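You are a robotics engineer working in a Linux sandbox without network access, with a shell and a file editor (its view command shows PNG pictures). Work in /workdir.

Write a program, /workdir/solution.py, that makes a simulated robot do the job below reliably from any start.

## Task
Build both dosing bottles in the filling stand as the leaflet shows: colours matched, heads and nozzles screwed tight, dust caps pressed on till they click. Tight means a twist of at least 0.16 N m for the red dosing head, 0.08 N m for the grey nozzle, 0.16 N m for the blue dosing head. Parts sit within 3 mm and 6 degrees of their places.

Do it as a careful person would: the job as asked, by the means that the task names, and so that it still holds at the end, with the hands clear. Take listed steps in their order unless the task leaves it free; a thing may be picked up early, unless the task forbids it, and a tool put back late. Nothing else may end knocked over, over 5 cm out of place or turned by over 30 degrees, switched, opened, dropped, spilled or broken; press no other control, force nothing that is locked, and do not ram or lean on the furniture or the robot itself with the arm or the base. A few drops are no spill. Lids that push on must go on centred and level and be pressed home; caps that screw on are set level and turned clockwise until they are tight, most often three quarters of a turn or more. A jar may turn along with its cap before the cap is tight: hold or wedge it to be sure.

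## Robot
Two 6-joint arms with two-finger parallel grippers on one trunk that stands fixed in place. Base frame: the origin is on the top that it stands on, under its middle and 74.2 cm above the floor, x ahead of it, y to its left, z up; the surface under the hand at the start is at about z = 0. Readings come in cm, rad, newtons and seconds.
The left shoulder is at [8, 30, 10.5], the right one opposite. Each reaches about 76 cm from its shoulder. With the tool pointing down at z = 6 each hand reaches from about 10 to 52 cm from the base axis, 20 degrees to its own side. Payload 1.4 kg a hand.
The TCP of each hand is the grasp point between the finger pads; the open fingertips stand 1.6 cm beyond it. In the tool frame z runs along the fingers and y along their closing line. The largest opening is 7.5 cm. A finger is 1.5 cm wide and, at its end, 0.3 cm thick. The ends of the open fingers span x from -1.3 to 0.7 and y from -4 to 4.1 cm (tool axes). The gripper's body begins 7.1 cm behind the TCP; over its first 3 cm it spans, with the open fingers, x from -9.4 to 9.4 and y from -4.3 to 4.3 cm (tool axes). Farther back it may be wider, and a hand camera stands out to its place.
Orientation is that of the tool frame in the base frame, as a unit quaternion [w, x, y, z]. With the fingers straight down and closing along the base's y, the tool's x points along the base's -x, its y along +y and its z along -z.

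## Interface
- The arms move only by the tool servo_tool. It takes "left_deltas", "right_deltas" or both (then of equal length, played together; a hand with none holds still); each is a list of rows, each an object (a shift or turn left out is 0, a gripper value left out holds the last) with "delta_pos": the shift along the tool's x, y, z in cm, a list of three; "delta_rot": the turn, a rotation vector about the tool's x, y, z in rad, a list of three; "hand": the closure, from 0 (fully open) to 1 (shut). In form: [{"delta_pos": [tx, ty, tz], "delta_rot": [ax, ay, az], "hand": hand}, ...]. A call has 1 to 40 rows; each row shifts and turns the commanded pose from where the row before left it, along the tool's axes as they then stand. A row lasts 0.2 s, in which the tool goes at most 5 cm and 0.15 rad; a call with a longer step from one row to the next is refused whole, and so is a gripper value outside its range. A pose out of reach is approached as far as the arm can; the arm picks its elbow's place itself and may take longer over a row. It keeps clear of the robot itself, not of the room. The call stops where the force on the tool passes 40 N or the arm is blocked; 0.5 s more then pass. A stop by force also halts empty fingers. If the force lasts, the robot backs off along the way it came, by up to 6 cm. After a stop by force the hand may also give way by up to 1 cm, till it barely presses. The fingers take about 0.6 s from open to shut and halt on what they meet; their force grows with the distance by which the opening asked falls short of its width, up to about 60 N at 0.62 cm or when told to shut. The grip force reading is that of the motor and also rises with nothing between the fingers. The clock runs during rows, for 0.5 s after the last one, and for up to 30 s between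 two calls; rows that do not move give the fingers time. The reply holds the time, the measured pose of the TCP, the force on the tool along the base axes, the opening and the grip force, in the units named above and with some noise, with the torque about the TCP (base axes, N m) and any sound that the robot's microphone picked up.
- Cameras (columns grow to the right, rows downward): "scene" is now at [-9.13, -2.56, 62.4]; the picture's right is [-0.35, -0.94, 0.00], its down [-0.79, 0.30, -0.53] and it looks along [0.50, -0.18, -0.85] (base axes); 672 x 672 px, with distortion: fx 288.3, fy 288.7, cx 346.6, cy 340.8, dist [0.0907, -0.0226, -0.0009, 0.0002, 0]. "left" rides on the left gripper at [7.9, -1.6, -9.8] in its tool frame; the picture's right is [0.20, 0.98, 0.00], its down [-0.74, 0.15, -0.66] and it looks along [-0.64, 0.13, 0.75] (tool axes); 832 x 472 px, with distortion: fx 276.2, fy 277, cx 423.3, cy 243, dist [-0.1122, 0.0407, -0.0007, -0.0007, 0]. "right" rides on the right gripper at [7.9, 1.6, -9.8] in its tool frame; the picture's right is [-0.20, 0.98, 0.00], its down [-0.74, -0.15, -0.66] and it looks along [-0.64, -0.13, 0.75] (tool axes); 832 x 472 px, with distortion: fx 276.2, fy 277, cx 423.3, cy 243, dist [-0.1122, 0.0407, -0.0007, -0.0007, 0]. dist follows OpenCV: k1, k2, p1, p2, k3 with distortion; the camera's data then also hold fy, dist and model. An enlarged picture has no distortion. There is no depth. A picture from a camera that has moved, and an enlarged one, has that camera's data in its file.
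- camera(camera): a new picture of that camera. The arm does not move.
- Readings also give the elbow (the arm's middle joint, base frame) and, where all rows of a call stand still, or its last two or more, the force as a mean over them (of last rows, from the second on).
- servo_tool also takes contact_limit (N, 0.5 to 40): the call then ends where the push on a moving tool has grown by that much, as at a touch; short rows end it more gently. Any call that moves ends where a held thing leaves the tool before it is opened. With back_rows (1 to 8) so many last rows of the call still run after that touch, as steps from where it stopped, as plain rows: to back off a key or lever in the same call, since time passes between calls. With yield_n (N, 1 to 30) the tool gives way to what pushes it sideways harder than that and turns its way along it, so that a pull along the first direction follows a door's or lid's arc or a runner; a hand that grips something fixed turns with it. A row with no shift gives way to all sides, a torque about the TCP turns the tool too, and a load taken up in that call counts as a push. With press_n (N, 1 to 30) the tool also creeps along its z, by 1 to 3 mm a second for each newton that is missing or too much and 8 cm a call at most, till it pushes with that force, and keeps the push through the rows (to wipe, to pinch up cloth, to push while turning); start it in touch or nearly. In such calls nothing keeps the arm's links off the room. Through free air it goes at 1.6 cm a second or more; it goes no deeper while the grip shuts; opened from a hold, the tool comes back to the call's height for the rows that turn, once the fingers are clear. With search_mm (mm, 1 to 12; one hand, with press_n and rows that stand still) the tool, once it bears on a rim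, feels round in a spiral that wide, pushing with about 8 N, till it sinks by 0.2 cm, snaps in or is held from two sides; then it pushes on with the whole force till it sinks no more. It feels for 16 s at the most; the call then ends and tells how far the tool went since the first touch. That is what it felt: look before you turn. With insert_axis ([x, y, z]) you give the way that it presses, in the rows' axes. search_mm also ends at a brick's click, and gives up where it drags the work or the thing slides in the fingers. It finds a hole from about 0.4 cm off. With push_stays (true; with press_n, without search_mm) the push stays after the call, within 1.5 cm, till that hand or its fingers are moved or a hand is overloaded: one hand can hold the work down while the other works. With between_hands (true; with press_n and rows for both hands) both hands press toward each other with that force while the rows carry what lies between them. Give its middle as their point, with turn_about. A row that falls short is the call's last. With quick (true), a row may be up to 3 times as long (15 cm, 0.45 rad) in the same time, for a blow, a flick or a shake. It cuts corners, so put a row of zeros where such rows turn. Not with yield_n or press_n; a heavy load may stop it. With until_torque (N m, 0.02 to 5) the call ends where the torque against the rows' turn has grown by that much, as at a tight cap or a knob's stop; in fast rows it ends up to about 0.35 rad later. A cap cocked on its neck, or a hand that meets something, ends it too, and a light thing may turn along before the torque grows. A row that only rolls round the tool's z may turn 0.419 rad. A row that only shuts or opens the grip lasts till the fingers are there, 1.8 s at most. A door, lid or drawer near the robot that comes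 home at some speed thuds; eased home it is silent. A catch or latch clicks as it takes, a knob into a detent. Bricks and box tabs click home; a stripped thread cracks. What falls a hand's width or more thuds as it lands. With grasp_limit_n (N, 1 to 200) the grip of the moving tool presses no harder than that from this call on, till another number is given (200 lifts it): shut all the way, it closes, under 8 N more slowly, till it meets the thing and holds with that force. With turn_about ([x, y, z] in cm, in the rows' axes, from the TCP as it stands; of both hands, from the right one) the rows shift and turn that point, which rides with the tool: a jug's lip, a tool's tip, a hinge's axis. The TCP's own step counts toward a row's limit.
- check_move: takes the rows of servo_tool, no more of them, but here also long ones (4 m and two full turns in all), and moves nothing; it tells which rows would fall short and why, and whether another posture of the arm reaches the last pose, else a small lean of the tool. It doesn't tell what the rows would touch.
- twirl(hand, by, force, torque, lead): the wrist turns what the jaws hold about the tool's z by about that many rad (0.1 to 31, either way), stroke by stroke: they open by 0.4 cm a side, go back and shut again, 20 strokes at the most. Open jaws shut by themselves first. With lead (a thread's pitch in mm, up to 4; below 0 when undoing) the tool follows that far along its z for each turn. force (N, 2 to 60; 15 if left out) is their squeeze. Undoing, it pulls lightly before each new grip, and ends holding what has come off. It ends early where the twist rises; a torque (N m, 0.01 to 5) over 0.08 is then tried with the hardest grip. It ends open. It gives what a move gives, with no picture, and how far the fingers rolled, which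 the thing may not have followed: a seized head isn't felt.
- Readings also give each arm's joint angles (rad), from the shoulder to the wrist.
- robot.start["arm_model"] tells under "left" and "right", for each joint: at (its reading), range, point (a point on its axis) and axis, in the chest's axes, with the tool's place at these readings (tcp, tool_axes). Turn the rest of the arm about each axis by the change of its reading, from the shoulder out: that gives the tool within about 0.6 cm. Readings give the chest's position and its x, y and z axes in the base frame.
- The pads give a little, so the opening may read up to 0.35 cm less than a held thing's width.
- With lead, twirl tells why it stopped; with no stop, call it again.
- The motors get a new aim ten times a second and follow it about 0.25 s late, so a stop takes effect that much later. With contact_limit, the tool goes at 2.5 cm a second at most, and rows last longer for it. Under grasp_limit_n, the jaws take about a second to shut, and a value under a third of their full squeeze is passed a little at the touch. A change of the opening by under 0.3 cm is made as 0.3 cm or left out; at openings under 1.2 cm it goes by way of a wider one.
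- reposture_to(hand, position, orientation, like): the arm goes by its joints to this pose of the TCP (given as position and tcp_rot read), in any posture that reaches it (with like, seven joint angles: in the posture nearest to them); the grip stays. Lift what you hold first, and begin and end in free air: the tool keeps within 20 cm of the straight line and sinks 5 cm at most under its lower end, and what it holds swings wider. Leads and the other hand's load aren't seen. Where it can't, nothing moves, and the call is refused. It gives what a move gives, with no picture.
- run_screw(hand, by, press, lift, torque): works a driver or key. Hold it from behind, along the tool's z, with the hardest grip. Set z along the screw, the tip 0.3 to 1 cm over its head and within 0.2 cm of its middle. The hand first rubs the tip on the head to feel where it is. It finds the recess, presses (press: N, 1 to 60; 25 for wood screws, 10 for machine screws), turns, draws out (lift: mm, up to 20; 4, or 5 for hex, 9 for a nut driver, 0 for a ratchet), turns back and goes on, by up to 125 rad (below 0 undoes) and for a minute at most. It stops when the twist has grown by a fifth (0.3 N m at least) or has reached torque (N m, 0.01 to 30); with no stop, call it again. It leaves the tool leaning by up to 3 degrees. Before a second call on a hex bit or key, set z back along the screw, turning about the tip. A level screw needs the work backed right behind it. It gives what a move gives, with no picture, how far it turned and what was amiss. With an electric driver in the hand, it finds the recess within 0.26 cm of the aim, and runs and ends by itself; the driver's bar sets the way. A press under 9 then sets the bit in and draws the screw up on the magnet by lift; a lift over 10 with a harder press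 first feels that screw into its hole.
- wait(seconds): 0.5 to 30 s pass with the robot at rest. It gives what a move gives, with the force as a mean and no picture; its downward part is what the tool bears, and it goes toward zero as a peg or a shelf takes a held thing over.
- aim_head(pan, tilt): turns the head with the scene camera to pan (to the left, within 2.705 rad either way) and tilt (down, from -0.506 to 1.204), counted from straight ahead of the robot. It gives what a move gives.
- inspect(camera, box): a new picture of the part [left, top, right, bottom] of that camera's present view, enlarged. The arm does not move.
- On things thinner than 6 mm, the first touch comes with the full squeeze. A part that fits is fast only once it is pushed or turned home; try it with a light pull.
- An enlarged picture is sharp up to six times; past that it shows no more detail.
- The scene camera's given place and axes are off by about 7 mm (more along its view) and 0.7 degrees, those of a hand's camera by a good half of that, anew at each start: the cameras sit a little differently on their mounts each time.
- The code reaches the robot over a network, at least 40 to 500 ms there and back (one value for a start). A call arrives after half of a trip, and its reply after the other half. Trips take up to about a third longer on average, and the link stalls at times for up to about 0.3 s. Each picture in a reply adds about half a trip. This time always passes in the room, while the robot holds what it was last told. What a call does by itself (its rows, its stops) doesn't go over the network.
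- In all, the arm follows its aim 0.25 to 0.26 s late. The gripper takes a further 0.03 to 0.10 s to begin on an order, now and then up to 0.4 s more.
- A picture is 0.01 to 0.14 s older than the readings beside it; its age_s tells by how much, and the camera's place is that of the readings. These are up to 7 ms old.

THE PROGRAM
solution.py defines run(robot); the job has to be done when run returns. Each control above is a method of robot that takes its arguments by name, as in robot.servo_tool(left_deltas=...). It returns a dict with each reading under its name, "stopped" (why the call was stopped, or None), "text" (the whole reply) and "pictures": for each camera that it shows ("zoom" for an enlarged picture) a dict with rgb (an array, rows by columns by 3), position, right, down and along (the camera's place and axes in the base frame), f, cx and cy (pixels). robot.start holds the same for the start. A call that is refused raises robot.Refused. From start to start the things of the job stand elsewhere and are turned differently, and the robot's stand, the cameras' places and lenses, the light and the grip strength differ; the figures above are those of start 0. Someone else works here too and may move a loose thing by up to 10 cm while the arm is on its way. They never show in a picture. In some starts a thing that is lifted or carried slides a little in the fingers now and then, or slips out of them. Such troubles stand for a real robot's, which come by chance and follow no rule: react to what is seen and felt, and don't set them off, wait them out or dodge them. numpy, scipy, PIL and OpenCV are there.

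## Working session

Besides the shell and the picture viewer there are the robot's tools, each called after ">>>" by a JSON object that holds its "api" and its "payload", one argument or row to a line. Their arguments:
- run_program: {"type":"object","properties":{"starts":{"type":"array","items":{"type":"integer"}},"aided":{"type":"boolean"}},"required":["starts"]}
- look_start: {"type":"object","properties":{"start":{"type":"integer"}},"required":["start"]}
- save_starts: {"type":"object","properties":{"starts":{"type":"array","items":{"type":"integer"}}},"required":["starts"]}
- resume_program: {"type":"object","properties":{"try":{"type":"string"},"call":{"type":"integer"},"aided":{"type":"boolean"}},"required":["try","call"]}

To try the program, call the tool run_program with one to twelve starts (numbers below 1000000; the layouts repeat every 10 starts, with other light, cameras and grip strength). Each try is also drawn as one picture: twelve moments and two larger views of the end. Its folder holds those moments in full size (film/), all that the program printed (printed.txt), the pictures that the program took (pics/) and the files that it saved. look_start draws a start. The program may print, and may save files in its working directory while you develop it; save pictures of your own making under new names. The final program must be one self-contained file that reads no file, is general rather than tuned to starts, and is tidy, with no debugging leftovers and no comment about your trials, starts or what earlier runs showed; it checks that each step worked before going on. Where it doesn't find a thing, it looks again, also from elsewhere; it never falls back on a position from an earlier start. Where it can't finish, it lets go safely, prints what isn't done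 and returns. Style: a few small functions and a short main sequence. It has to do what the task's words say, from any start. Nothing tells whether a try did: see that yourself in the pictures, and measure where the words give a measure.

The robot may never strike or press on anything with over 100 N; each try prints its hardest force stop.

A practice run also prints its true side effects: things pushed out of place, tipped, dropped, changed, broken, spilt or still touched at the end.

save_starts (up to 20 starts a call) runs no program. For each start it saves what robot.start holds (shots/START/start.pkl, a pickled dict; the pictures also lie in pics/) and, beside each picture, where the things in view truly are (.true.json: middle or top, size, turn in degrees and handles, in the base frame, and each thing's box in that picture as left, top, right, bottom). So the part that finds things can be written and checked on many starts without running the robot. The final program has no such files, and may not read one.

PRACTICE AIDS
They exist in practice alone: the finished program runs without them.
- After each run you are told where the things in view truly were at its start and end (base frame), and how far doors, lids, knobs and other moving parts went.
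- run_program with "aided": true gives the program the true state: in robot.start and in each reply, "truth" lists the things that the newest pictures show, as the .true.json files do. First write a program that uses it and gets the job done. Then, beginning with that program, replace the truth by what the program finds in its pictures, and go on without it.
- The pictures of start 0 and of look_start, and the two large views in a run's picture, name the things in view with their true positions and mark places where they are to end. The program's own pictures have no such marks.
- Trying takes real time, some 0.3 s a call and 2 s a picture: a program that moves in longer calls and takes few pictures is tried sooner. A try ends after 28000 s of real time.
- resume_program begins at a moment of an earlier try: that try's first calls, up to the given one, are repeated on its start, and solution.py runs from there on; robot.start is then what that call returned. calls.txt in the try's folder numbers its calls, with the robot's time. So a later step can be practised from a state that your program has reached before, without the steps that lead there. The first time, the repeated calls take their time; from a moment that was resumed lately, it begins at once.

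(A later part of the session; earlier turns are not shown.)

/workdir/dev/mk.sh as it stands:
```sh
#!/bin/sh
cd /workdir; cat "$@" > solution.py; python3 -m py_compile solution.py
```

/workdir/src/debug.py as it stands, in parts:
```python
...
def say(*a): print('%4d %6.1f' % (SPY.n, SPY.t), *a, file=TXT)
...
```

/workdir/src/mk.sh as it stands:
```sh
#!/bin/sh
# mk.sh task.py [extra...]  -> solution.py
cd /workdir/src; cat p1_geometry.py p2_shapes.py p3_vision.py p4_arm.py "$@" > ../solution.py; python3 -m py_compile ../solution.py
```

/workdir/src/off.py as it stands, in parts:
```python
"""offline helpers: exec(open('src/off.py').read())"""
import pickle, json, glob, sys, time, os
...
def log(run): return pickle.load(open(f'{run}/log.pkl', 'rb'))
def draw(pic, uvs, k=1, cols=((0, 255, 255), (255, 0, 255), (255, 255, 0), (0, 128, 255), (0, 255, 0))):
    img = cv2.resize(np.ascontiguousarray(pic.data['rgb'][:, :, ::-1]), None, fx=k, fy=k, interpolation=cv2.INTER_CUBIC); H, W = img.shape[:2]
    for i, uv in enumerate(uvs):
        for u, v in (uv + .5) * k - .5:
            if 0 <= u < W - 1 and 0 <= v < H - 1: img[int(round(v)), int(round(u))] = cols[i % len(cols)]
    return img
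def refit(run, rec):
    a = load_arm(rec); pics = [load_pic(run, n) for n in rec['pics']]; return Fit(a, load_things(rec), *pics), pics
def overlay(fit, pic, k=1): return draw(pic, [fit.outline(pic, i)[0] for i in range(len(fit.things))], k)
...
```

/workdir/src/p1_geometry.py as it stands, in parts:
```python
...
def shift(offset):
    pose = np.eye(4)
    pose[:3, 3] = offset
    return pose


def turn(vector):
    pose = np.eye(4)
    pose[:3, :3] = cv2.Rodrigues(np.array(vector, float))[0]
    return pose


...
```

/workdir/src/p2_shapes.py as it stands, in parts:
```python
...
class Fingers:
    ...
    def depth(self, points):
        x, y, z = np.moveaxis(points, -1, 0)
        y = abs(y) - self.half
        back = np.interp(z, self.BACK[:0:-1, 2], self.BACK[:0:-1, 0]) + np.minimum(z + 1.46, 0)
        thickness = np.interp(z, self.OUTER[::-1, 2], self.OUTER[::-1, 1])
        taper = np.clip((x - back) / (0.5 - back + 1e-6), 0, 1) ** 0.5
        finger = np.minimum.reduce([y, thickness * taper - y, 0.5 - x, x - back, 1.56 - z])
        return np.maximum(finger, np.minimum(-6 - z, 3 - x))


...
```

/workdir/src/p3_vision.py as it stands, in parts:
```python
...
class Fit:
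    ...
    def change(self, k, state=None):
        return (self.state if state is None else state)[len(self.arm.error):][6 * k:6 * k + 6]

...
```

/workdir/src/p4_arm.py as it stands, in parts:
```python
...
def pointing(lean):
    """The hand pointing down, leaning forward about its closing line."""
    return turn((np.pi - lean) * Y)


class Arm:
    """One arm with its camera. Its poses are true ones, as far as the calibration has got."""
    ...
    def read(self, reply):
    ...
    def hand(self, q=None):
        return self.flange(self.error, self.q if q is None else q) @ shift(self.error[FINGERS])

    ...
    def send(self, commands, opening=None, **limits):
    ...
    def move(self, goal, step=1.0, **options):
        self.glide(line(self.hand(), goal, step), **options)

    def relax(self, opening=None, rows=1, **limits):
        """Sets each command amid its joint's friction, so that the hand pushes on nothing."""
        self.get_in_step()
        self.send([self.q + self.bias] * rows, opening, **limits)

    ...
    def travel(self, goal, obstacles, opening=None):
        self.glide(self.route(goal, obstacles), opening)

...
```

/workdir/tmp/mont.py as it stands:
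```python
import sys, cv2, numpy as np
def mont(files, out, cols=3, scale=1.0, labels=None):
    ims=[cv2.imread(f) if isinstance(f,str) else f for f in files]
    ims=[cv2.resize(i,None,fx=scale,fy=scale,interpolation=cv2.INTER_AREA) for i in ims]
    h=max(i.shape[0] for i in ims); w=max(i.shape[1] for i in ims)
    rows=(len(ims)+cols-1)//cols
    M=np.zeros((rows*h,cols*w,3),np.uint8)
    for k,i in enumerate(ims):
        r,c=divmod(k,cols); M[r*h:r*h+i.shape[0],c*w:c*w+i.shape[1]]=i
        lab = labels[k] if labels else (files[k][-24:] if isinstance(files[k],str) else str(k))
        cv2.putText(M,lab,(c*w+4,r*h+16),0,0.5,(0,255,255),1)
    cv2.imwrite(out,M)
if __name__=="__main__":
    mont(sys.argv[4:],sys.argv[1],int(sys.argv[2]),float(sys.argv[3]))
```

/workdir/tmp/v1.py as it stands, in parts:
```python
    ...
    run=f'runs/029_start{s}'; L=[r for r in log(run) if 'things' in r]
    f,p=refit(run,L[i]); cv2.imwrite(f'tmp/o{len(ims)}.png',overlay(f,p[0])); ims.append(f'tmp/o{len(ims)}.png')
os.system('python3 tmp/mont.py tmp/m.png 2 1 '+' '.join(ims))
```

```bash
cd /workdir && awk '$1>=60 || /fit|find/' runs/030_start23/log.txt | cut -c1-230 | head -150
```

```text
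  24   61.7    find_stand [ 20.75  -37.79    0.     -0.     -0.     -2.052]
  25   61.7 fit stand 0.66 | fingers 0.98 cam [-0.925 -0.931 -0.509 -0.041  0.046 -0.006]
  29   67.5 fit stand 0.69 | fingers 0.94 cam [-0.119 -0.006 -0.013  0.002  0.003  0.003]
  33   73.0 fit stand 0.56 | fingers 0.96 cam [ 0.13   0.101  0.058  0.002  0.002 -0.001]
  37   78.9 fit stand 0.49 | fingers 0.96 cam [ 0.007 -0.039  0.005 -0.001  0.003 -0.001]
  41   84.4 fit stand 0.58 | fingers 0.95 cam [-0.322 -0.141 -0.312 -0.002  0.001 -0.   ]
  45   91.5 fit stand 0.81 | fingers 0.91 cam [ 0.042  0.087  0.08  -0.006 -0.004 -0.002]
  49   98.2 fit stand 0.66 | fingers 1.00 cam [ 0.046  0.015  0.004 -0.002 -0.001 -0.   ]
  53  103.6 fit stand 0.73 | fingers 1.00 cam [ 0.191 -0.015 -0.069 -0.003  0.     0.002]
  57  109.5 fit stand 0.72 | fingers 0.99 cam [ 0.012  0.052  0.     0.    -0.    -0.   ]
  60  117.0    glide  miss [0.09 0.01 0.1 ] tcp [ 24.2  -26.15  17.01] F [ 0.1 -0.8  1.6] Mz 0.01 open 7.50
  61  117.0 fit stand 0.58 | fingers 0.89 cam [-0.057 -0.088 -0.088  0.003 -0.002 -0.001]
  63  122.9    glide  miss [-0.08  0.05  0.47] tcp [ 14.86 -48.36  18.89] F [-0.5  0.9 -0.4] Mz 0.01 open 7.50
  64  124.3    glide  miss [ 0.04 -0.04  0.11] tcp [ 14.98 -48.44  17.03] F [-0.2  0.2  1.6] Mz -0.01 open 7.50
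  65  124.3 fit stand 0.52 | fingers 0.99 cam [-0.041 -0.002  0.016  0.002 -0.     0.001]
  67  128.6    glide  miss [-0.24 -0.14  0.16] tcp [ 22.31 -38.67  14.51] F [-0.2  0.   1.9] Mz 0.00 open 7.50
  68  130.0    glide  miss [-0.   -0.23  0.08] tcp [ 22.54 -38.75  12.93] F [-0.1 -0.6  0.6] Mz -0.01 open 7.50
  69  130.0 fit stand 0.54 | fingers 1.00 cam [ 0.047  0.118  0.103 -0.001 -0.     0.   ]
  71  138.4    glide  miss [-0.04 -0.09  0.02] tcp [ 19.67 -20.44  14.85] F [0.9 0.5 0.7] Mz 0.00 open 7.50
  72  139.8    glide  miss [ 0.01 -0.06 -0.05] tcp [ 19.72 -20.4   13.29] F [ 0.4 -0.1  0.9] Mz 0.04 open 7.50
  75  146.9    glide  miss [ 0.07 -0.19  0.16] tcp [ 16.67 -15.72  14.99] F [ 0.6  0.1 -2.1] Mz -0.01 open 7.50
  76  148.3    glide  miss [ 0.02 -0.15 -0.19] tcp [ 16.62 -15.68  13.15] F [1.6 0.5 1.2] Mz 0.00 open 7.50
  79  156.2    glide  miss [ 0.01 -0.36  0.05] tcp [ 14.14 -11.13  14.89] F [-0.3 -0.7 -2.1] Mz -0.01 open 7.50
  80  157.6    glide  miss [ 0.01 -0.08  0.02] tcp [ 14.15 -10.85  13.35] F [0.6 0.7 0.2] Mz -0.01 open 7.50
  81  157.6    survey bottle [17.7 -1.8] head [ 20.8 -19.6] cap [12.2 -8.9] guide [ 13.1 -14.8] collar [11.2 -2.9] nozzle [ 14.1 -20.7] pin [18.9 -7.7]
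  83  170.5    glide  miss [-0.05 -0.07  0.32] tcp [ 22.82 -55.73  15.15] F [-1.3  1.9 -1. ] Mz -0.02 open 7.50
  84  171.9    glide  miss [ 0.02 -0.11 -0.02] tcp [ 22.88 -55.77  13.32] F [ 0.8 -1.8  1.4] Mz 0.00 open 7.50
  87  176.8    glide  miss [0.   0.08 0.38] tcp [ 16.71 -60.66  15.21] F [-0.5  1.5 -1.2] Mz -0.05 open 7.50
  88  178.2    glide  miss [ 0.04 -0.01 -0.02] tcp [ 16.75 -60.75  13.32] F [ 0.3 -1.9  0.9] Mz -0.02 open 7.50
  91  185.9    glide  miss [0.1  0.05 0.13] tcp [ 19.02 -64.18  14.97] F [ 0.2 -0.5  1.6] Mz 0.01 open 7.50
  92  187.3    glide  miss [ 0.16 -0.    0.22] tcp [ 19.08 -64.23  13.56] F [0.1 0.  1.9] Mz 0.01 open 7.50
  93  187.3    survey bottle [ 21.  -74.8] head [ 23.6 -56.8] cap [ 15.2 -67.8] guide [ 16.1 -61.8] collar [ 14.3 -73.8] nozzle [ 16.9 -55.9] pin [ 22.  -68.7]
  94  194.4    glide  miss [ 0.1  -0.1   0.08] tcp [  9.79 -49.91  18.03] F [ 0.4 -1.1  0.4] Mz -0.03 open 7.50
  94  194.4 >> mount red bottle
  94  194.4 >> pick red bottle
  95  194.4    choose_grip [0.18 0.  ]
  97  204.1    glide  miss [-0.2   0.01  0.21] tcp [17.49 -1.76 13.17] F [-0.9 -1.  -1.4] Mz 0.05 open 6.21
  99  204.1 fit bottle 0.57 [-0.11 -0.38  0.01] [-0.2 -0.4] | fingers 0.83 cam [ 0.025 -0.158  0.281  0.011 -0.003 -0.003]
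  99  204.1    sight True [17.58 -1.95  0.41] tcp [17.46 -1.82 12.75] F [-0.9 -1.  -1.4] Mz 0.05 open 6.21 | bottle d[-0.18 -0.2 ] z0.4 t0 y-84.0
 100  205.8    glide  miss [ 0.03 -0.23 -0.32] tcp [17.61 -2.18 11.43] F [1.5 1.6 0.7] Mz 0.02 open 6.21
 101  208.8    glide  miss [-0.04 -0.22  0.25] tcp [17.54 -2.17  5.76] F [1.  0.2 0.5] Mz 0.01 open 6.21
 103  208.8 fit bottle 0.56 [-0.02 -0.11  0.01] [ 0.1 -0.2] | fingers 0.58 cam [ 0.004 -0.091  0.142  0.005 -0.002 -0.002]
 103  208.8    sight True [17.46 -1.96  0.42] tcp [17.55 -2.17  5.57] F [1.  0.2 0.5] Mz 0.01 open 6.21 | bottle d[-0.06 -0.18] z0.4 t0 y-84.0
 104  210.8    glide  miss [ 0.11 -0.11  0.19] tcp [17.57 -2.07  5.21] F [0.4 0.5 0.5] Mz -0.01 open 6.21
 117  221.4    settle miss [-0.03  0.01  0.01]
 118  223.6    grip tcp [17.44 -1.95  5.02] F [ 0.8  0.  -0.6] Mz -0.02 open 3.87
 119  225.6    glide  miss [-0.1  -0.21 -0.59] tcp [17.34 -2.17  6.43] F [-0.5  0.1 -2. ] Mz 0.02 open 3.87 foot 1.83
 119  225.6 >> insert red bottle
 121  232.4    glide  miss [ 0.02 -0.26 -0.17] tcp [ 23.34 -33.16   9.02] F [ 0.3 -0.5  0.2] Mz -0.01 open 3.87 foot 4.43
 122  233.6    glide  miss [ 0.01 -0.1  -0.06] tcp [ 23.34 -33.     8.64] F [-0.4  0.8 -0.7] Mz 0.01 open 3.87 foot 4.04
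 124  233.6 fit bottle 0.76 [ 0.04 -0.02  0.08] [-0.2 -0.9] | stand 0.66 | fingers 0.95 cam [-0.134 -0.075  0.004  0.002  0.002 -0.   ]
 124  233.6 fit bottle 0.75 [ 0.04 -0.02  0.08] [-0.1 -0.9] | stand 0.65 | fingers 0.95 cam [-0.134 -0.075  0.004  0.002  0.002 -0.   ]
 124  233.6    look_at_stack held [ 0.691 -0.029  4.463  0.014  0.162 -0.006] foot-axis [ 0.01 -0.22  4.07] | bottle d[ 0.16 -0.22] z3.8 t0 y-155.0
 125  235.5    glide  miss [ 0.1  -0.13 -0.16] tcp [ 23.39 -33.01   7.75] F [ 0.1 -0.1 -0.8] Mz 0.01 open 3.87 foot 3.24
 126  236.7    glide  miss [ 0.08 -0.15 -0.07] tcp [ 23.37 -33.03   7.59] F [ 1.4  0.5 -1.5] Mz -0.01 open 3.87 foot 3.08
 128  236.7 fit bottle 0.76 [-0.01 -0.    0.01] [-0.  0.] | stand 0.66 | fingers 0.91 cam [-0.044 -0.046  0.018  0.003  0.001  0.001]
 128  236.7 fit bottle 0.78 [-0.01 -0.    0.01] [-0.  0.] | stand 0.67 | fingers 0.93 cam [-0.044 -0.046  0.018  0.003  0.001  0.001]
 128  236.7    look_at_stack held [ 0.701 -0.033  4.455  0.015  0.163 -0.006] foot-axis [ 0.05 -0.11  3.08] | bottle d[ 0.25 -0.11] z2.7 t1 y-155.0
 131  239.6    settle miss [ 0.   -0.03 -0.03]
 132  240.8    dip foot [ 23.19 -32.88   2.32] tcp [ 23.36 -32.96   6.83] F [-1.2  1.5 -0.5] Mz 0.00 open 3.87
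 133  243.0    glide  miss [-0.21 -0.03  0.51] tcp [ 23.09 -32.91   5.57] F [-1.   0.4  6.9] Mz 0.00 open 3.87 foot 1.06
 136  246.5    glide  miss [-0.   -0.01  0.  ] tcp [ 23.1  -32.91   5.61] F [-0.6 -0.4 -0.6] Mz 0.01 open 6.27
 138  246.5 fit bottle 0.68 [ 0.09 -0.16  0.31] [1.1 0.5] | stand 0.75 | fingers 0.86 cam [-0.017 -0.04  -0.012  0.001  0.     0.001]
 138  246.5    is_seated False | bottle d[-0.05 -0.04] z0.8 t0 y-155.0
 138  246.5 NOT SEATED
 138  246.5 >> mount blue bottle
 138  246.5 >> pick blue bottle
 139  246.5    choose_grip [0.18 0.  ]
 140  253.2    glide  miss [-0.58 -0.28  0.79] tcp [ 20.39 -75.08  13.75] F [ 1.  -1.3 -0.3] Mz 0.03 open 6.27
 142  253.2 fit bottle 0.49 [-0.06  0.37  0.02] [-0.2 -0.2] | fingers 0.97 cam [ 0.016 -0.319  0.304  0.011 -0.    -0.   ]
 142  253.2    sight True [ 20.91 -74.63   0.42] tcp [ 20.43 -75.07  13.21] F [ 1.  -1.3 -0.3] Mz 0.03 open 6.27 | bottle d[0.07 0.15] z0.4 t0 y-103.0
 143  254.9    glide  miss [ 0.1  -0.08  0.79] tcp [ 21.01 -74.71  12.99] F [-1.6  3.3 -1.5] Mz 0.07 open 6.27
 144  258.5    glide  miss [-0.12  0.32 -0.8 ] tcp [ 20.79 -74.31   4.72] F [ 0.4  0.6 -0.4] Mz 0.02 open 6.27
 146  258.5 fit bottle 0.66 [0.07 0.13 0.01] [-0.5 -0.7] | fingers 0.85 cam [-0.023 -0.144  0.154  0.005 -0.    -0.   ]
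 146  258.5    sight True [ 20.68 -74.39   0.44] tcp [ 20.77 -74.29   4.51] F [ 0.4  0.6 -0.4] Mz 0.02 open 6.27 | bottle d[ 0.3  -0.09] z0.4 t0 y-103.0
 147  260.5    glide  miss [ 0.13 -0.   -0.9 ] tcp [ 20.81 -74.4    4.13] F [ 0.2 -3.3 -1.4] Mz 0.02 open 6.27
 160  270.7    settle miss [-0.06  0.21 -0.43]
 161  272.7    grip tcp [ 20.62 -74.19   4.61] F [ 0.5 -0.6  1.1] Mz 0.01 open 3.87
 162  274.7    glide  miss [-0.08  0.04  0.52] tcp [ 20.55 -74.15   7.13] F [-1.6  3.1 -2.3] Mz 0.00 open 3.87 foot 2.95
 162  274.7 >> insert blue bottle
 164  281.6    glide  miss [ 0.11  0.08 -0.13] tcp [ 18.13 -42.5    8.65] F [-0.2 -0.3  0.6] Mz -0.02 open 3.87 foot 4.47
 165  282.8    glide  miss [ 0.09 -0.08  0.02] tcp [ 18.1  -42.66   8.3 ] F [ 0.6 -0.1 -0.5] Mz -0.01 open 3.87 foot 4.12
 167  282.8 fit bottle 0.78 [-0.08  0.03  0.18] [ 0.1 -1.4] | stand 0.45 | fingers 0.92 cam [ 0.098 -0.021  0.054  0.     0.    -0.001]
 167  282.8 fit bottle 0.78 [-0.05  0.03  0.15] [ 0.2 -1.3] | stand 0.44 | fingers 0.92 cam [ 0.098 -0.021  0.053  0.     0.    -0.001]
 167  282.8    look_at_stack held [ 0.348  0.04   4.023 -0.007  0.129  0.006] foot-axis [ 0.23 -0.01  4.25] | bottle d[ 0.37 -0.14] z3.9 t0 y-73.0
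 168  284.9    glide  miss [ 0.04 -0.11  0.01] tcp [ 18.07 -42.74   7.45] F [ 0.1 -0.1 -0.9] Mz -0.02 open 3.87 foot 3.41
 169  286.0    glide  miss [ 0.03 -0.08  0.  ] tcp [ 18.06 -42.72   7.19] F [-0.3  0.  -0.3] Mz -0.01 open 3.87 foot 3.15
 171  286.0 fit bottle 0.48 [ 0.02 -0.03 -0.27] [0.6 4.9] | stand 0.53 | fingers 0.94 cam [ 0.041 -0.037  0.029  0.001 -0.001 -0.001]
 171  286.0    look_at_stack held [ 0.753  0.068  4.229 -0.018  0.214  0.007] foot-axis [-0.29  0.18  2.88] | bottle d[ 0.18 -0.25] z2.7 t1 y-74.0
 180  293.7    settle miss [ 0.02  0.02 -0.08]
 181  294.8    dip foot [ 18.34 -42.83   2.91] tcp [ 18.45 -43.     7.2 ] F [-1.3  0.9  8.8] Mz 0.00 open 3.87
 182  296.4    glide  miss [-0.08  0.04 -0.26] tcp [ 17.96 -42.59   8.13] F [ 0.3 -1.1  0. ] Mz 0.01 open 3.87 foot 3.84
 184  296.4 fit bottle 0.84 [-0.07  0.04  0.3 ] [-0.5 -5. ] | stand 0.60 | fingers 0.92 cam [ 0.038 -0.045  0.025 -0.001 -0.001  0.   ]
 184  296.4    look_at_stack held [ 0.362  0.055  3.985 -0.008  0.127  0.006] foot-axis [ 0.15 -0.14  4.16] | bottle d[ 0.06 -0.06] z3.7 t3 y-74.0
 185  298.2    glide  miss [-0.07  0.01 -0.26] tcp [ 17.97 -42.65   7.13] F [-1.3  0.8 -2.3] Mz -0.01 open 3.87 foot 3.13
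 186  299.4    glide  miss [ 0.01 -0.03 -0.05] tcp [ 18.05 -42.69   7.1 ] F [-0.1 -1.5  0.5] Mz -0.01 open 3.87 foot 3.10
 188  299.4 fit bottle 0.54 [ 0.   -0.02 -0.18] [0.2 3.6] | stand 0.54 | fingers 0.94 cam [ 0.03  -0.053  0.034  0.001 -0.001 -0.001]
 188  299.4 fit bottle 0.83 [-0.02  0.01  0.02] [-0.  0.] | stand 0.54 | fingers 0.95 cam [ 0.043 -0.066  0.046  0.001 -0.001 -0.001]
 188  299.4    look_at_stack held [ 0.378  0.062  3.959 -0.008  0.127  0.006] foot-axis [-0.03  0.03  3.07] | bottle d[ 0.17 -0.16] z2.6 t2 y-74.0
 201  310.1    settle miss [-0.22  0.16 -0.02]
 202  311.3    dip foot [ 17.99 -42.57   2.21] tcp [ 18.05 -42.66   6.19] F [-1.1  0.7 -1.1] Mz 0.02 open 3.87
 203  313.5    glide  miss [-0.13  0.1   0.61] tcp [ 17.92 -42.57   5.13] F [0.7 0.1 6.2] Mz 0.01 open 3.87 foot 1.15
 204  315.7    glide  miss [ 0.04 -0.03 -0.13] tcp [ 18.09 -42.71   7.94] F [ 0.6 -0.5 -2.2] Mz -0.01 open 3.87 foot 3.97
 206  315.7 fit bottle 0.80 [ 0.01 -0.   -0.01] [-0.1 -0. ] | stand 0.54 | fingers 0.94 cam [ 0.017 -0.052  0.005  0.    -0.    -0.001]
 206  315.7 fit bottle 0.81 [ 0.01 -0.   -0.01] [-0.1 -0. ] | stand 0.54 | fingers 0.94 cam [ 0.017 -0.052  0.005  0.    -0.    -0.001]
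 206  315.7    look_at_stack held [ 0.368  0.05   3.968 -0.006  0.126  0.006] foot-axis [-0.04  0.02  3.97] | bottle d[ 0.17 -0.16] z3.5 t2 y-74.0
 207  317.6    glide  miss [ 0.18 -0.12  0.08] tcp [ 18.23 -42.79   7.47] F [ 1.2 -0.4 -0.6] Mz 0.01 open 3.87 foot 3.48
 208  318.7    glide  miss [ 0.22 -0.14  0.16] tcp [ 18.26 -42.81   7.3 ] F [ 0.3 -0.9 -0.2] Mz -0.03 open 3.87 foot 3.31
 210  318.7 fit bottle 0.47 [-0.15 -0.01 -0.15] [-0.1  9.2] | stand 0.65 | fingers 0.92 cam [ 0.077  0.002  0.008 -0.001 -0.     0.   ]
 210  318.7    look_at_stack held [ 1.259  0.042  3.943 -0.006  0.287  0.006] foot-axis [-0.4   0.43  3.26] | bottle d[ 0.48 -0.33] z2.9 t1 y-73.0
 216  323.9    settle miss [-0.02  0.02  0.04]
 217  325.0    dip foot [ 18.19 -42.75   3.12] tcp [ 18.79 -43.26   7.19] F [-1.8  1.4  8.5] Mz -0.01 open 3.87
 218  326.6    glide  miss [-0.14  0.    0.19] tcp [ 18.08 -42.8    8.43] F [ 0.5 -0.1  0.2] Mz 0.01 open 3.87 foot 4.29
 220  326.6 fit bottle 0.79 [0.14 0.   0.16] [ 0.1 -9.2] | stand 0.61 | fingers 0.89 cam [ 0.079 -0.05   0.032 -0.001  0.001 -0.001]
 220  326.6    look_at_stack held [ 0.364  0.047  3.984 -0.007  0.127  0.006] foot-axis [ 0.53 -0.53  4.45] | bottle d[ 0.18 -0.26] z3.8 t8 y-74.0
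 221  328.6    glide  miss [-0.14  0.02 -0.1 ] tcp [ 17.9  -42.64   7.29] F [-0.7  0.8 -1.8] Mz -0.01 open 3.87 foot 3.29
 222  329.8    glide  miss [ 0.08 -0.16  0.06] tcp [ 18.12 -42.82   7.21] F [ 0.5 -1.2 -0.1] Mz -0.02 open 3.87 foot 3.21
 224  329.8 fit bottle 0.82 [-0.04  0.01  0.05] [ 0.  -0.1] | stand 0.59 | fingers 0.94 cam [ 0.019 -0.044  0.046 -0.    -0.001  0.   ]
 224  329.8 fit bottle 0.81 [-0.03  0.01  0.03] [ 0.1 -0.1] | stand 0.59 | fingers 0.94 cam [ 0.019 -0.044  0.046 -0.    -0.001  0.   ]
 224  329.8    look_at_stack held [ 0.383  0.061  3.947 -0.008  0.126  0.006] foot-axis [ 0.04 -0.17  3.22] | bottle d[ 0.18 -0.35] z2.8 t1 y-74.0
 237  340.5    settle miss [-0.14  0.03  0.11]
 238  341.8    dip foot [ 18.31 -42.95   3.26] tcp [ 18.29 -43.03   7.22] F [-1.4  0.6  9.3] Mz -0.03 open 3.87
 239  343.2    glide  miss [ 0.06  0.06 -0.02] tcp [ 18.11 -42.63   8.04] F [ 0.6 -0.5 -0.6] Mz 0.02 open 3.87 foot 4.08
 241  343.2 fit bottle 0.81 [ 0.02 -0.01 -0.02] [-0.2 -0. ] | stand 0.52 | fingers 0.94 cam [-0.002  0.022  0.01  -0.    -0.001 -0.001]
 241  343.2 fit bottle 0.81 [ 0.02 -0.   -0.02] [-0.2 -0.1] | stand 0.52 | fingers 0.94 cam [-0.002  0.021  0.01  -0.    -0.001 -0.001]
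 241  343.2    look_at_stack held [ 0.363  0.042  3.968 -0.004  0.125  0.006] foot-axis [0.03 0.03 4.12] | bottle d[ 0.27 -0.15] z3.7 t2 y-74.0
 242  345.1    glide  miss [ 0.12 -0.1   0.22] tcp [ 18.17 -42.76   7.61] F [ 0.6  0.5 -0.8] Mz -0.05 open 3.87 foot 3.62
 243  346.5    glide  miss [ 0.18 -0.14  0.26] tcp [ 18.22 -42.81   7.39] F [ 0.4 -0.4 -1.2] Mz -0.04 open 3.87 foot 3.41
 245  346.5 fit bottle 0.81 [-0.01  0.    0.01] [0.1 0.1] | stand 0.57 | fingers 0.94 cam [ 0.001 -0.017  0.038 -0.001 -0.001 -0.001]
 245  346.5 fit bottle 0.81 [-0.01  0.    0.  ] [0.1 0.1] | stand 0.57 | fingers 0.94 cam [-0.    -0.017  0.039 -0.001 -0.001 -0.001]
 245  346.5    look_at_stack held [ 0.374  0.054  3.964 -0.006  0.126  0.006] foot-axis [ 0.2  -0.14  3.37] | bottle d[ 0.38 -0.34] z3.0 t1 y-74.0
 258  357.2    settle miss [ 0.22 -0.22  0.23]
 259  358.4    dip foot [ 17.94 -42.63   2.63] tcp [ 18.18 -42.89   6.59] F [ 0.   0.1 -1.2] Mz -0.01 open 3.87
 259  358.4 !! TROUBLE in insert the bottle does not go into its place
 259  358.4 !! TROUBLE in mount the bottle does not go into its place
 259  358.4 cpu 35
```

```bash
cd /workdir && cat > tmp/sh.py <<'E'
exec(open('src/off.py').read())
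# usage: sh.py run n1 n2 ... : overlays of the last fit at those call numbers (zoom if any)
run=sys.argv[1]; L=[r for r in log(run) if 'things' in r]; ims=[]
for n in sys.argv[2:]:
    wide=n.endswith('w'); raw=n.endswith('r'); r=[r for r in L if r['n']==int(n.rstrip('wr'))][-1]
    f,p=refit(run,r); pic=p[0] if wide else p[-1]; print(n,f.matches,[f.change(k).round(2) for k in range(len(f.things)) if np.any(f.things[k].spread)])
    cv2.imwrite(f'tmp/o{len(ims)}.png',draw(pic,[]) if raw else overlay(f,pic)); ims.append(f'tmp/o{len(ims)}.png')
os.system('python3 tmp/mont.py tmp/m.png 2 1 '+' '.join(ims))
E
python3 tmp/sh.py runs/030_start23 99 103 128 138 171 184; grep miss runs/029_start2[0-4]/log.txt | awk 'NR%3==0' | cut -c1-200
```

```text
99 [0.568 0.826] [array([-0.11, -0.38,  0.01, -0.  , -0.01, -0.  ])]
103 [0.557 0.575] [array([-0.02, -0.11,  0.01,  0.  , -0.  , -0.  ])]
128 [0.777 0.668 0.928] [array([-0.01, -0.  ,  0.01, -0.  ,  0.  , -0.  ])]
138 [0.683 0.748 0.86 ] [array([ 0.09, -0.16,  0.31,  0.02,  0.01,  0.  ])]
171 [0.476 0.529 0.936] [array([ 0.02, -0.03, -0.27,  0.01,  0.09, -0.  ])]
184 [0.843 0.604 0.916] [array([-0.07,  0.04,  0.3 , -0.01, -0.09, -0.  ])]
runs/029_start20/log.txt:  27   61.1 miss [-0.082  0.099  0.292 -0.007 -0.001  0.001] [ 0.  0. -2.  2.  0.  0.] [ 9. 13. 17. 14. 13. 12.]
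runs/029_start20/log.txt:  40   91.6 miss [ 0.009  0.116 -0.193  0.004 -0.006  0.007] [ 0.  1. -1.  1.  0.  0.] [ 9. 12. 18. 15. 13. 12.]
runs/029_start20/log.txt:  52  113.8 miss [-0.136 -0.064  0.116  0.003  0.004  0.003] [ 0.  1. -0.  1.  0.  0.] [ 9. 12. 19. 15. 13. 12.]
runs/029_start21/log.txt:  27   57.8 miss [ 0.117  0.004  0.49  -0.014  0.004  0.005] [ 0.  2. -2.  0.  0.  0.] [ 9. 14. 17. 15. 13. 12.]
runs/029_start21/log.txt:  39   84.0 miss [ 0.055 -0.061  0.02   0.002  0.004  0.004] [ 0.  2. -3.  0.  0.  0.] [ 9. 15. 16. 15. 13. 12.]
runs/029_start21/log.txt:  51  102.8 miss [ 0.201 -0.025 -0.244 -0.002 -0.179 -0.001] [ 0.  2. -3. -1.  0.  0.] [ 9. 15. 16. 16. 13. 12.]
runs/029_start22/log.txt:  27   65.0 miss [ 0.325  0.062  0.063 -0.006  0.     0.014] [ 2.  0. -2. -1.  0.  0.] [ 8. 13. 17. 17. 13. 12.]
runs/029_start22/log.txt:  40   96.0 miss [ 0.191 -0.007 -0.115  0.003 -0.011  0.004] [ 2.  2. -3. -1.  0. -1.] [ 8. 12. 16. 17. 13. 13.]
runs/029_start22/log.txt:  52  117.4 miss [ 0.146  0.012  0.065  0.002 -0.034 -0.004] [ 2.  3. -3. -2. -0. -1.] [ 8. 13. 16. 18. 13. 13.]
runs/029_start23/log.txt:  27   57.2 miss [ 0.02   0.053 -0.023 -0.002 -0.001  0.001] [ 0.  0. -0. -1. -0.  0.] [ 9. 13. 19. 17. 13. 12.]
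runs/029_start23/log.txt:  40   84.0 miss [ 0.029  0.066 -0.207  0.003 -0.001  0.004] [ 0.  0. -0. -1. -0.  0.] [ 9. 13. 19. 17. 13. 12.]
runs/029_start23/log.txt:  52  102.5 miss [ 0.105 -0.055 -0.243 -0.002 -0.007  0.003] [ 0.  1. -2.  1. -1. -1.] [ 9. 14. 17. 15. 13. 11.]
runs/029_start24/log.txt:  27   57.0 miss [ 0.013 -0.002  0.027  0.001 -0.001 -0.004] [ 0.  0. -0. -1.  0. -1.] [ 9. 13. 19. 17. 13. 11.]
runs/029_start24/log.txt:  40   84.0 miss [-0.078 -0.05   0.173  0.001  0.003  0.006] [ 0.  0. -1. -0.  0. -1.] [ 9. 13. 18. 16. 13. 11.]
```

View /workdir/tmp/m.png

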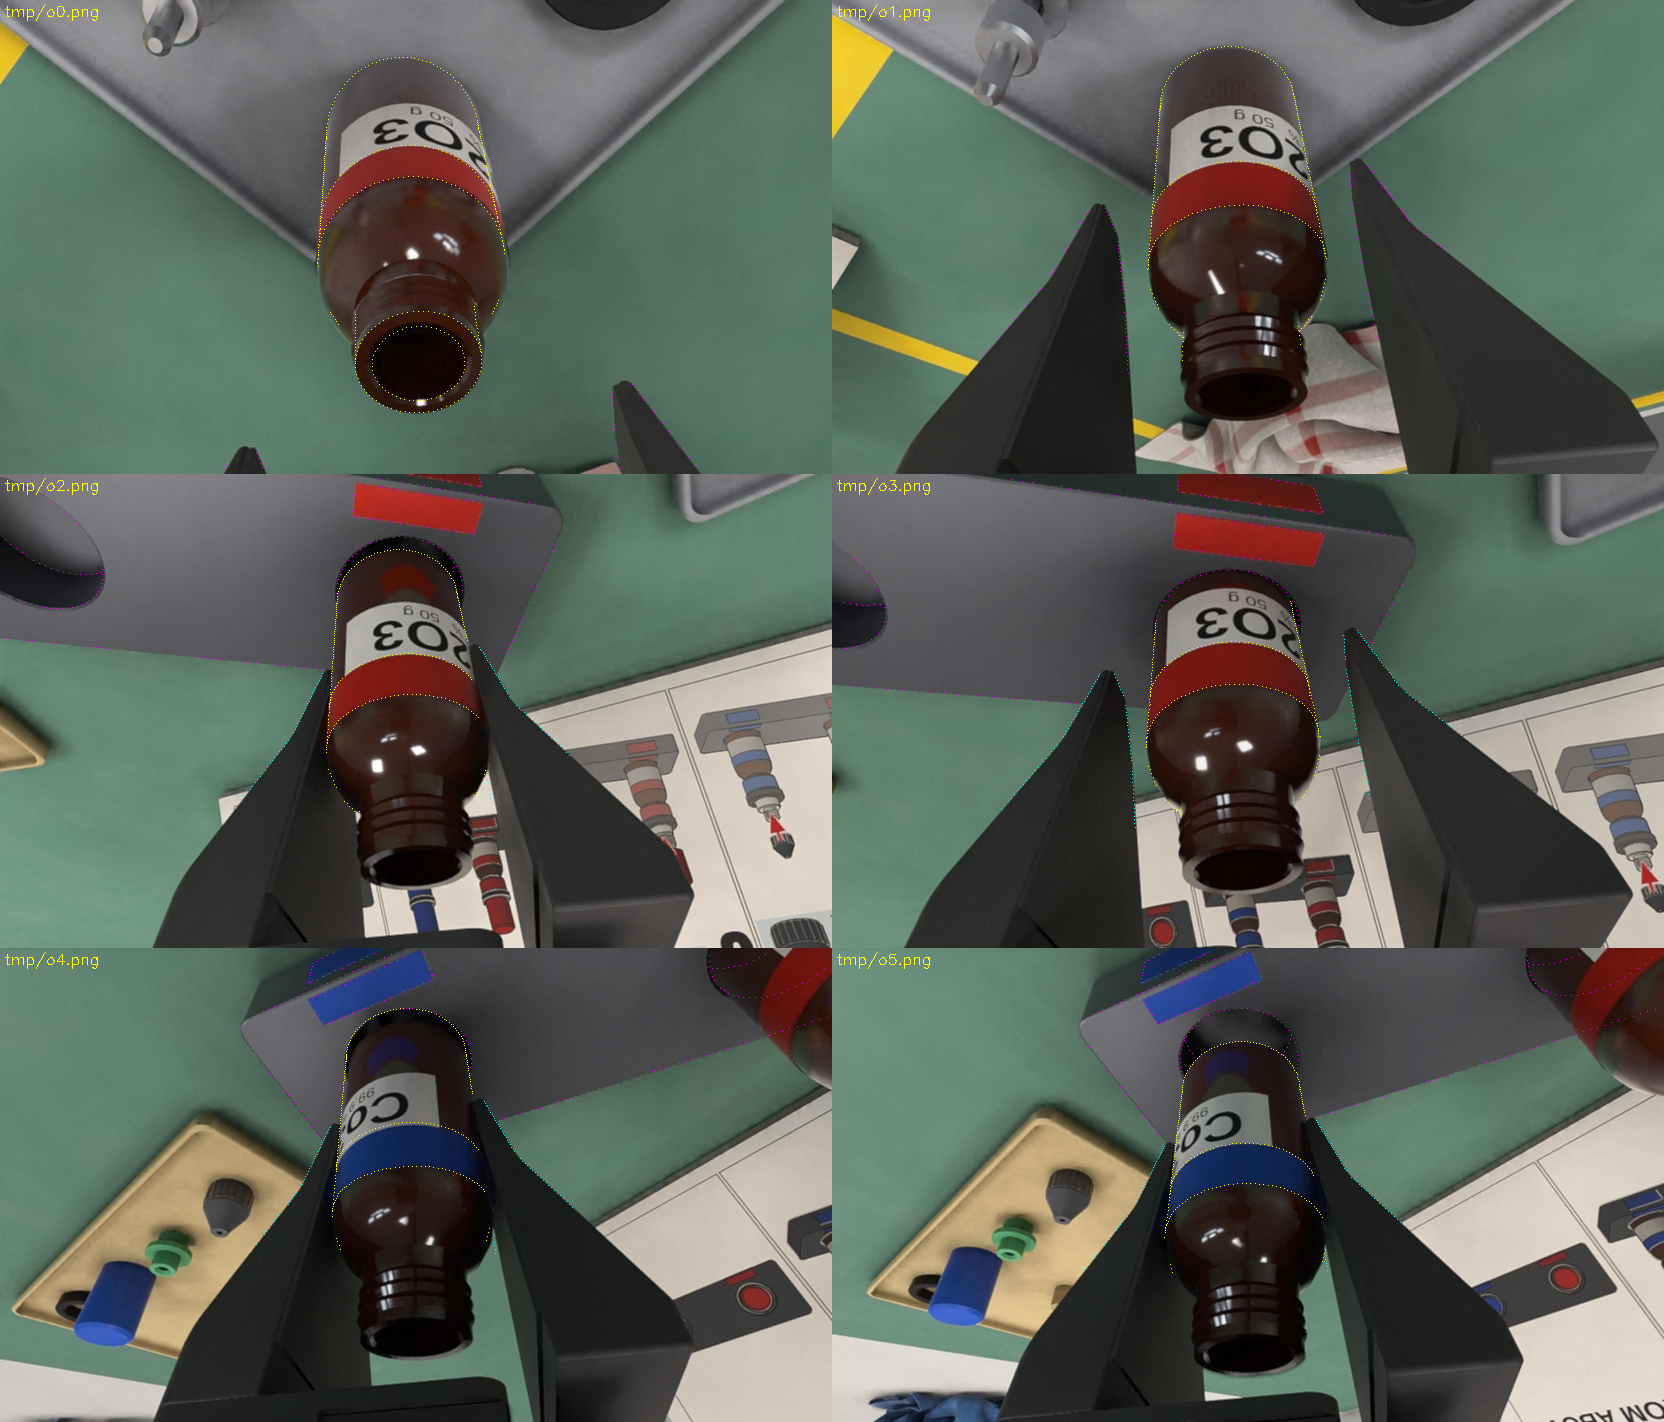

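```bash
cd /workdir && sed -i 's/np.minimum(-6 - z, 3 - x)/np.minimum(-7 - z, 1.2 - x)/' src/p2_shapes.py && cat > src/t2.py <<'E'
def run(robot):
    a = Arm(robot, 'right'); a.move(shift(2 * Z) @ a.hand()); FL = [(np.zeros(3), 999, 9.8)]
    for r, ang, z in ((20, 0, 15), (44, -1.45, 13)):
        a.travel(a.base @ turn(ang * Z) @ shift([r, 0, z]) @ pointing(.18), FL); e = np.eye(6)
        for j in ((3, 4, 1) if r < 30 else (1, 2)):
            out = []
            for s in (12, 16, 19, 22, 25, 30, 40):
                for sg in (1, -1):
                    a.relax(); q = a.q; a.send([q + sg * s / 1000 * e[j]] * 2); out.append(round(float(a.q[j] - q[j]) * 1000, 1))
            say('r', r, 'J', j + 1, 'step 12,16,19,22,25,30,40', out); out = []
            for s in (20, 25, 30, 35, 40, 50, 60):
                for sg in (1, 1, -1, -1):
                    q = a.q; a.send([q, q + sg * s / 1000 * e[j], q, q]); out.append(round(float(a.q[j] - q[j]) * 1000, 1))
            say('r', r, 'J', j + 1, 'pulse 20,25,30,35,40,50,60', out); out = []
            for n in (1, 3, 8):
                for sg in (1, -1, -1, 1):
                    q = a.q; c = q + sg * .06 * e[j]; a.send(list(np.linspace(q, c, n + 1)[1:]) + [c] * 2); out.append(round(float(c[j] - a.q[j]) * 1000, 1))
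            say('r', r, 'J', j + 1, 'lag after 60 in 1,3,8 rows', out)
E
sh src/mk.sh t2.py debug.py
```

```text
(no output)
```

>>> {"api": "run_program", "payload": {
  "starts": [23,22]
}}

```text
start 23: the program ran to its end; ended at 438 s after 344 calls; force stops 0; side effects: none; picture: runs/031_start23/film.png
truly, at the start (base frame, cm): filling stand middle [21.6, -38.4, 1.4], turned -122.0 degrees; iron oxide bottle middle [21.0, -2.6, 5.0], turned -84.0 degrees; pin guide middle [15.6, -15.2, 1.5], turned -84.0 degrees; dosing pin middle [21.8, -8.6, 3.0], turned -84.0 degrees; hanger collar middle [14.5, -3.3, 0.8], turned -84.0 degrees; cobalt oxide bottle middle [19.0, -75.0, 5.0], turned -103.0 degrees; pin guide middle [15.2, -61.8, 1.5], turned -103.0 degrees; dosing pin middle [20.5, -69.2, 3.0], turned -103.0 degrees; hanger collar middle [12.6, -73.5, 0.8], turned -103.0 degrees; red dosing head middle [22.8, -20.6, 3.1], turned 96.0 degrees; grey nozzle middle [16.2, -21.2, 1.7], turned 96.0 degrees; red dust cap middle [15.0, -9.3, 2.5], turned 96.0 degrees; blue dosing head middle [23.0, -57.4, 3.1], turned 77.0 degrees; grey nozzle middle [16.5, -55.9, 1.7], turned 77.0 degrees; blue dust cap middle [13.9, -67.7, 2.5], turned 77.0 degrees; dosing bottle leaflet middle [44.6, -28.7, 13.3], turned -90.0 degrees
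truly, at the end (base frame, cm): filling stand middle [21.6, -38.4, 1.4], turned -122.0 degrees; iron oxide bottle middle [21.0, -2.6, 5.0], turned -84.0 degrees; pin guide middle [15.6, -15.2, 1.5], turned -84.0 degrees; dosing pin middle [21.8, -8.6, 3.0], turned -84.0 degrees; hanger collar middle [14.5, -3.3, 0.8], turned -84.0 degrees; cobalt oxide bottle middle [19.0, -74.9, 5.0], turned -103.0 degrees; pin guide middle [15.2, -61.7, 1.5], turned -103.0 degrees; dosing pin middle [20.6, -69.1, 3.0], turned -103.0 degrees; hanger collar middle [12.6, -73.4, 0.8], turned -103.0 degrees; red dosing head middle [22.8, -20.6, 3.1], turned 96.0 degrees; grey nozzle middle [16.2, -21.2, 1.7], turned 96.0 degrees; red dust cap middle [15.0, -9.3, 2.5], turned 96.0 degrees; blue dosing head middle [23.0, -57.3, 3.1], turned 77.0 degrees; blue dust cap middle [13.9, -67.4, 2.5], turned 77.0 degrees; beige head tray middle [17.9, -65.4, 1.0], turned -103.0 degrees; towel middle [32.5, 18.2, 1.7], its own corners [[28.6, 10.9, 0.1], [24.9, 20.5, 0.1], [29.6, 32.8, 0.1], [45.9, 15.1, 0.1]], 34% lying open

start 22: the program ran to its end; ended at 526 s after 344 calls; force stops 0; side effects: none; picture: runs/031_start22/film.png
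truly, at the start (base frame, cm): filling stand middle [23.7, -39.5, 1.4], turned -78.0 degrees; iron oxide bottle middle [21.8, -2.6, 5.0], turned -85.0 degrees; pin guide middle [16.3, -15.1, 1.5], turned -85.0 degrees; dosing pin middle [22.5, -8.5, 3.0], turned -85.0 degrees; hanger collar middle [15.2, -3.2, 0.8], turned -85.0 degrees; cobalt oxide bottle middle [18.9, -76.1, 5.0], turned -93.0 degrees; pin guide middle [12.9, -63.8, 1.5], turned -93.0 degrees; dosing pin middle [19.4, -70.2, 3.0], turned -93.0 degrees; hanger collar middle [12.3, -75.8, 0.8], turned -93.0 degrees; red dosing head middle [23.4, -20.5, 3.1], turned 95.0 degrees; grey nozzle middle [16.8, -21.1, 1.7], turned 95.0 degrees; red dust cap middle [15.8, -9.1, 2.5], turned 95.0 degrees; blue dosing head middle [19.8, -58.2, 3.1], turned 87.0 degrees; grey nozzle middle [13.2, -57.8, 1.7], turned 87.0 degrees; blue dust cap middle [12.6, -69.8, 2.5], turned 87.0 degrees; towel middle [32.5, 18.2, 1.7], its own corners [[28.6, 10.9, 0.1], [24.9, 20.5, 0.1], [29.6, 32.8, 0.1], [45.9, 15.1, 0.1]], 34% lying open
truly, at the end (base frame, cm): filling stand middle [23.7, -39.5, 1.4], turned -78.0 degrees; iron oxide bottle middle [21.8, -2.6, 5.0], turned -85.0 degrees; pin guide middle [16.3, -15.1, 1.5], turned -85.0 degrees; dosing pin middle [22.5, -8.5, 3.0], turned -85.0 degrees; hanger collar middle [15.2, -3.2, 0.8], turned -85.0 degrees; cobalt oxide bottle middle [18.9, -76.1, 5.0], turned -93.0 degrees; dosing pin middle [19.4, -70.2, 3.0], turned -93.0 degrees; hanger collar middle [12.3, -75.8, 0.8], turned -93.0 degrees; red dosing head middle [23.4, -20.5, 3.1], turned 95.0 degrees; grey nozzle middle [16.8, -21.1, 1.7], turned 95.0 degrees; red dust cap middle [15.8, -9.1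, 2.5], turned 95.0 degrees; blue dosing head middle [19.8, -58.2, 3.1], turned 87.0 degrees; blue dust cap middle [12.4, -69.4, 2.5], turned 87.0 degrees; towel middle [32.5, 18.2, 1.7], its own corners [[28.6, 10.9, 0.1], [24.9, 20.5, 0.1], [29.6, 32.8, 0.1], [45.9, 15.1, 0.1]], 34% lying open; beige head tray middle [16.1, -67.0, 1.0], turned -93.0 degrees; blue lab t-shirt middle [23.5, -117.1, 3.9], its own corners (two of the hem, then the upper outer ends) [[37.1, -121.5, 0.0], [23.5, -118.9, -0.1], [32.1, -109.4, 0.1], [30.5, -125.0, -0.1]], the middle of its top edge [9.5, -116.2, 0.7], 13% lying open
```

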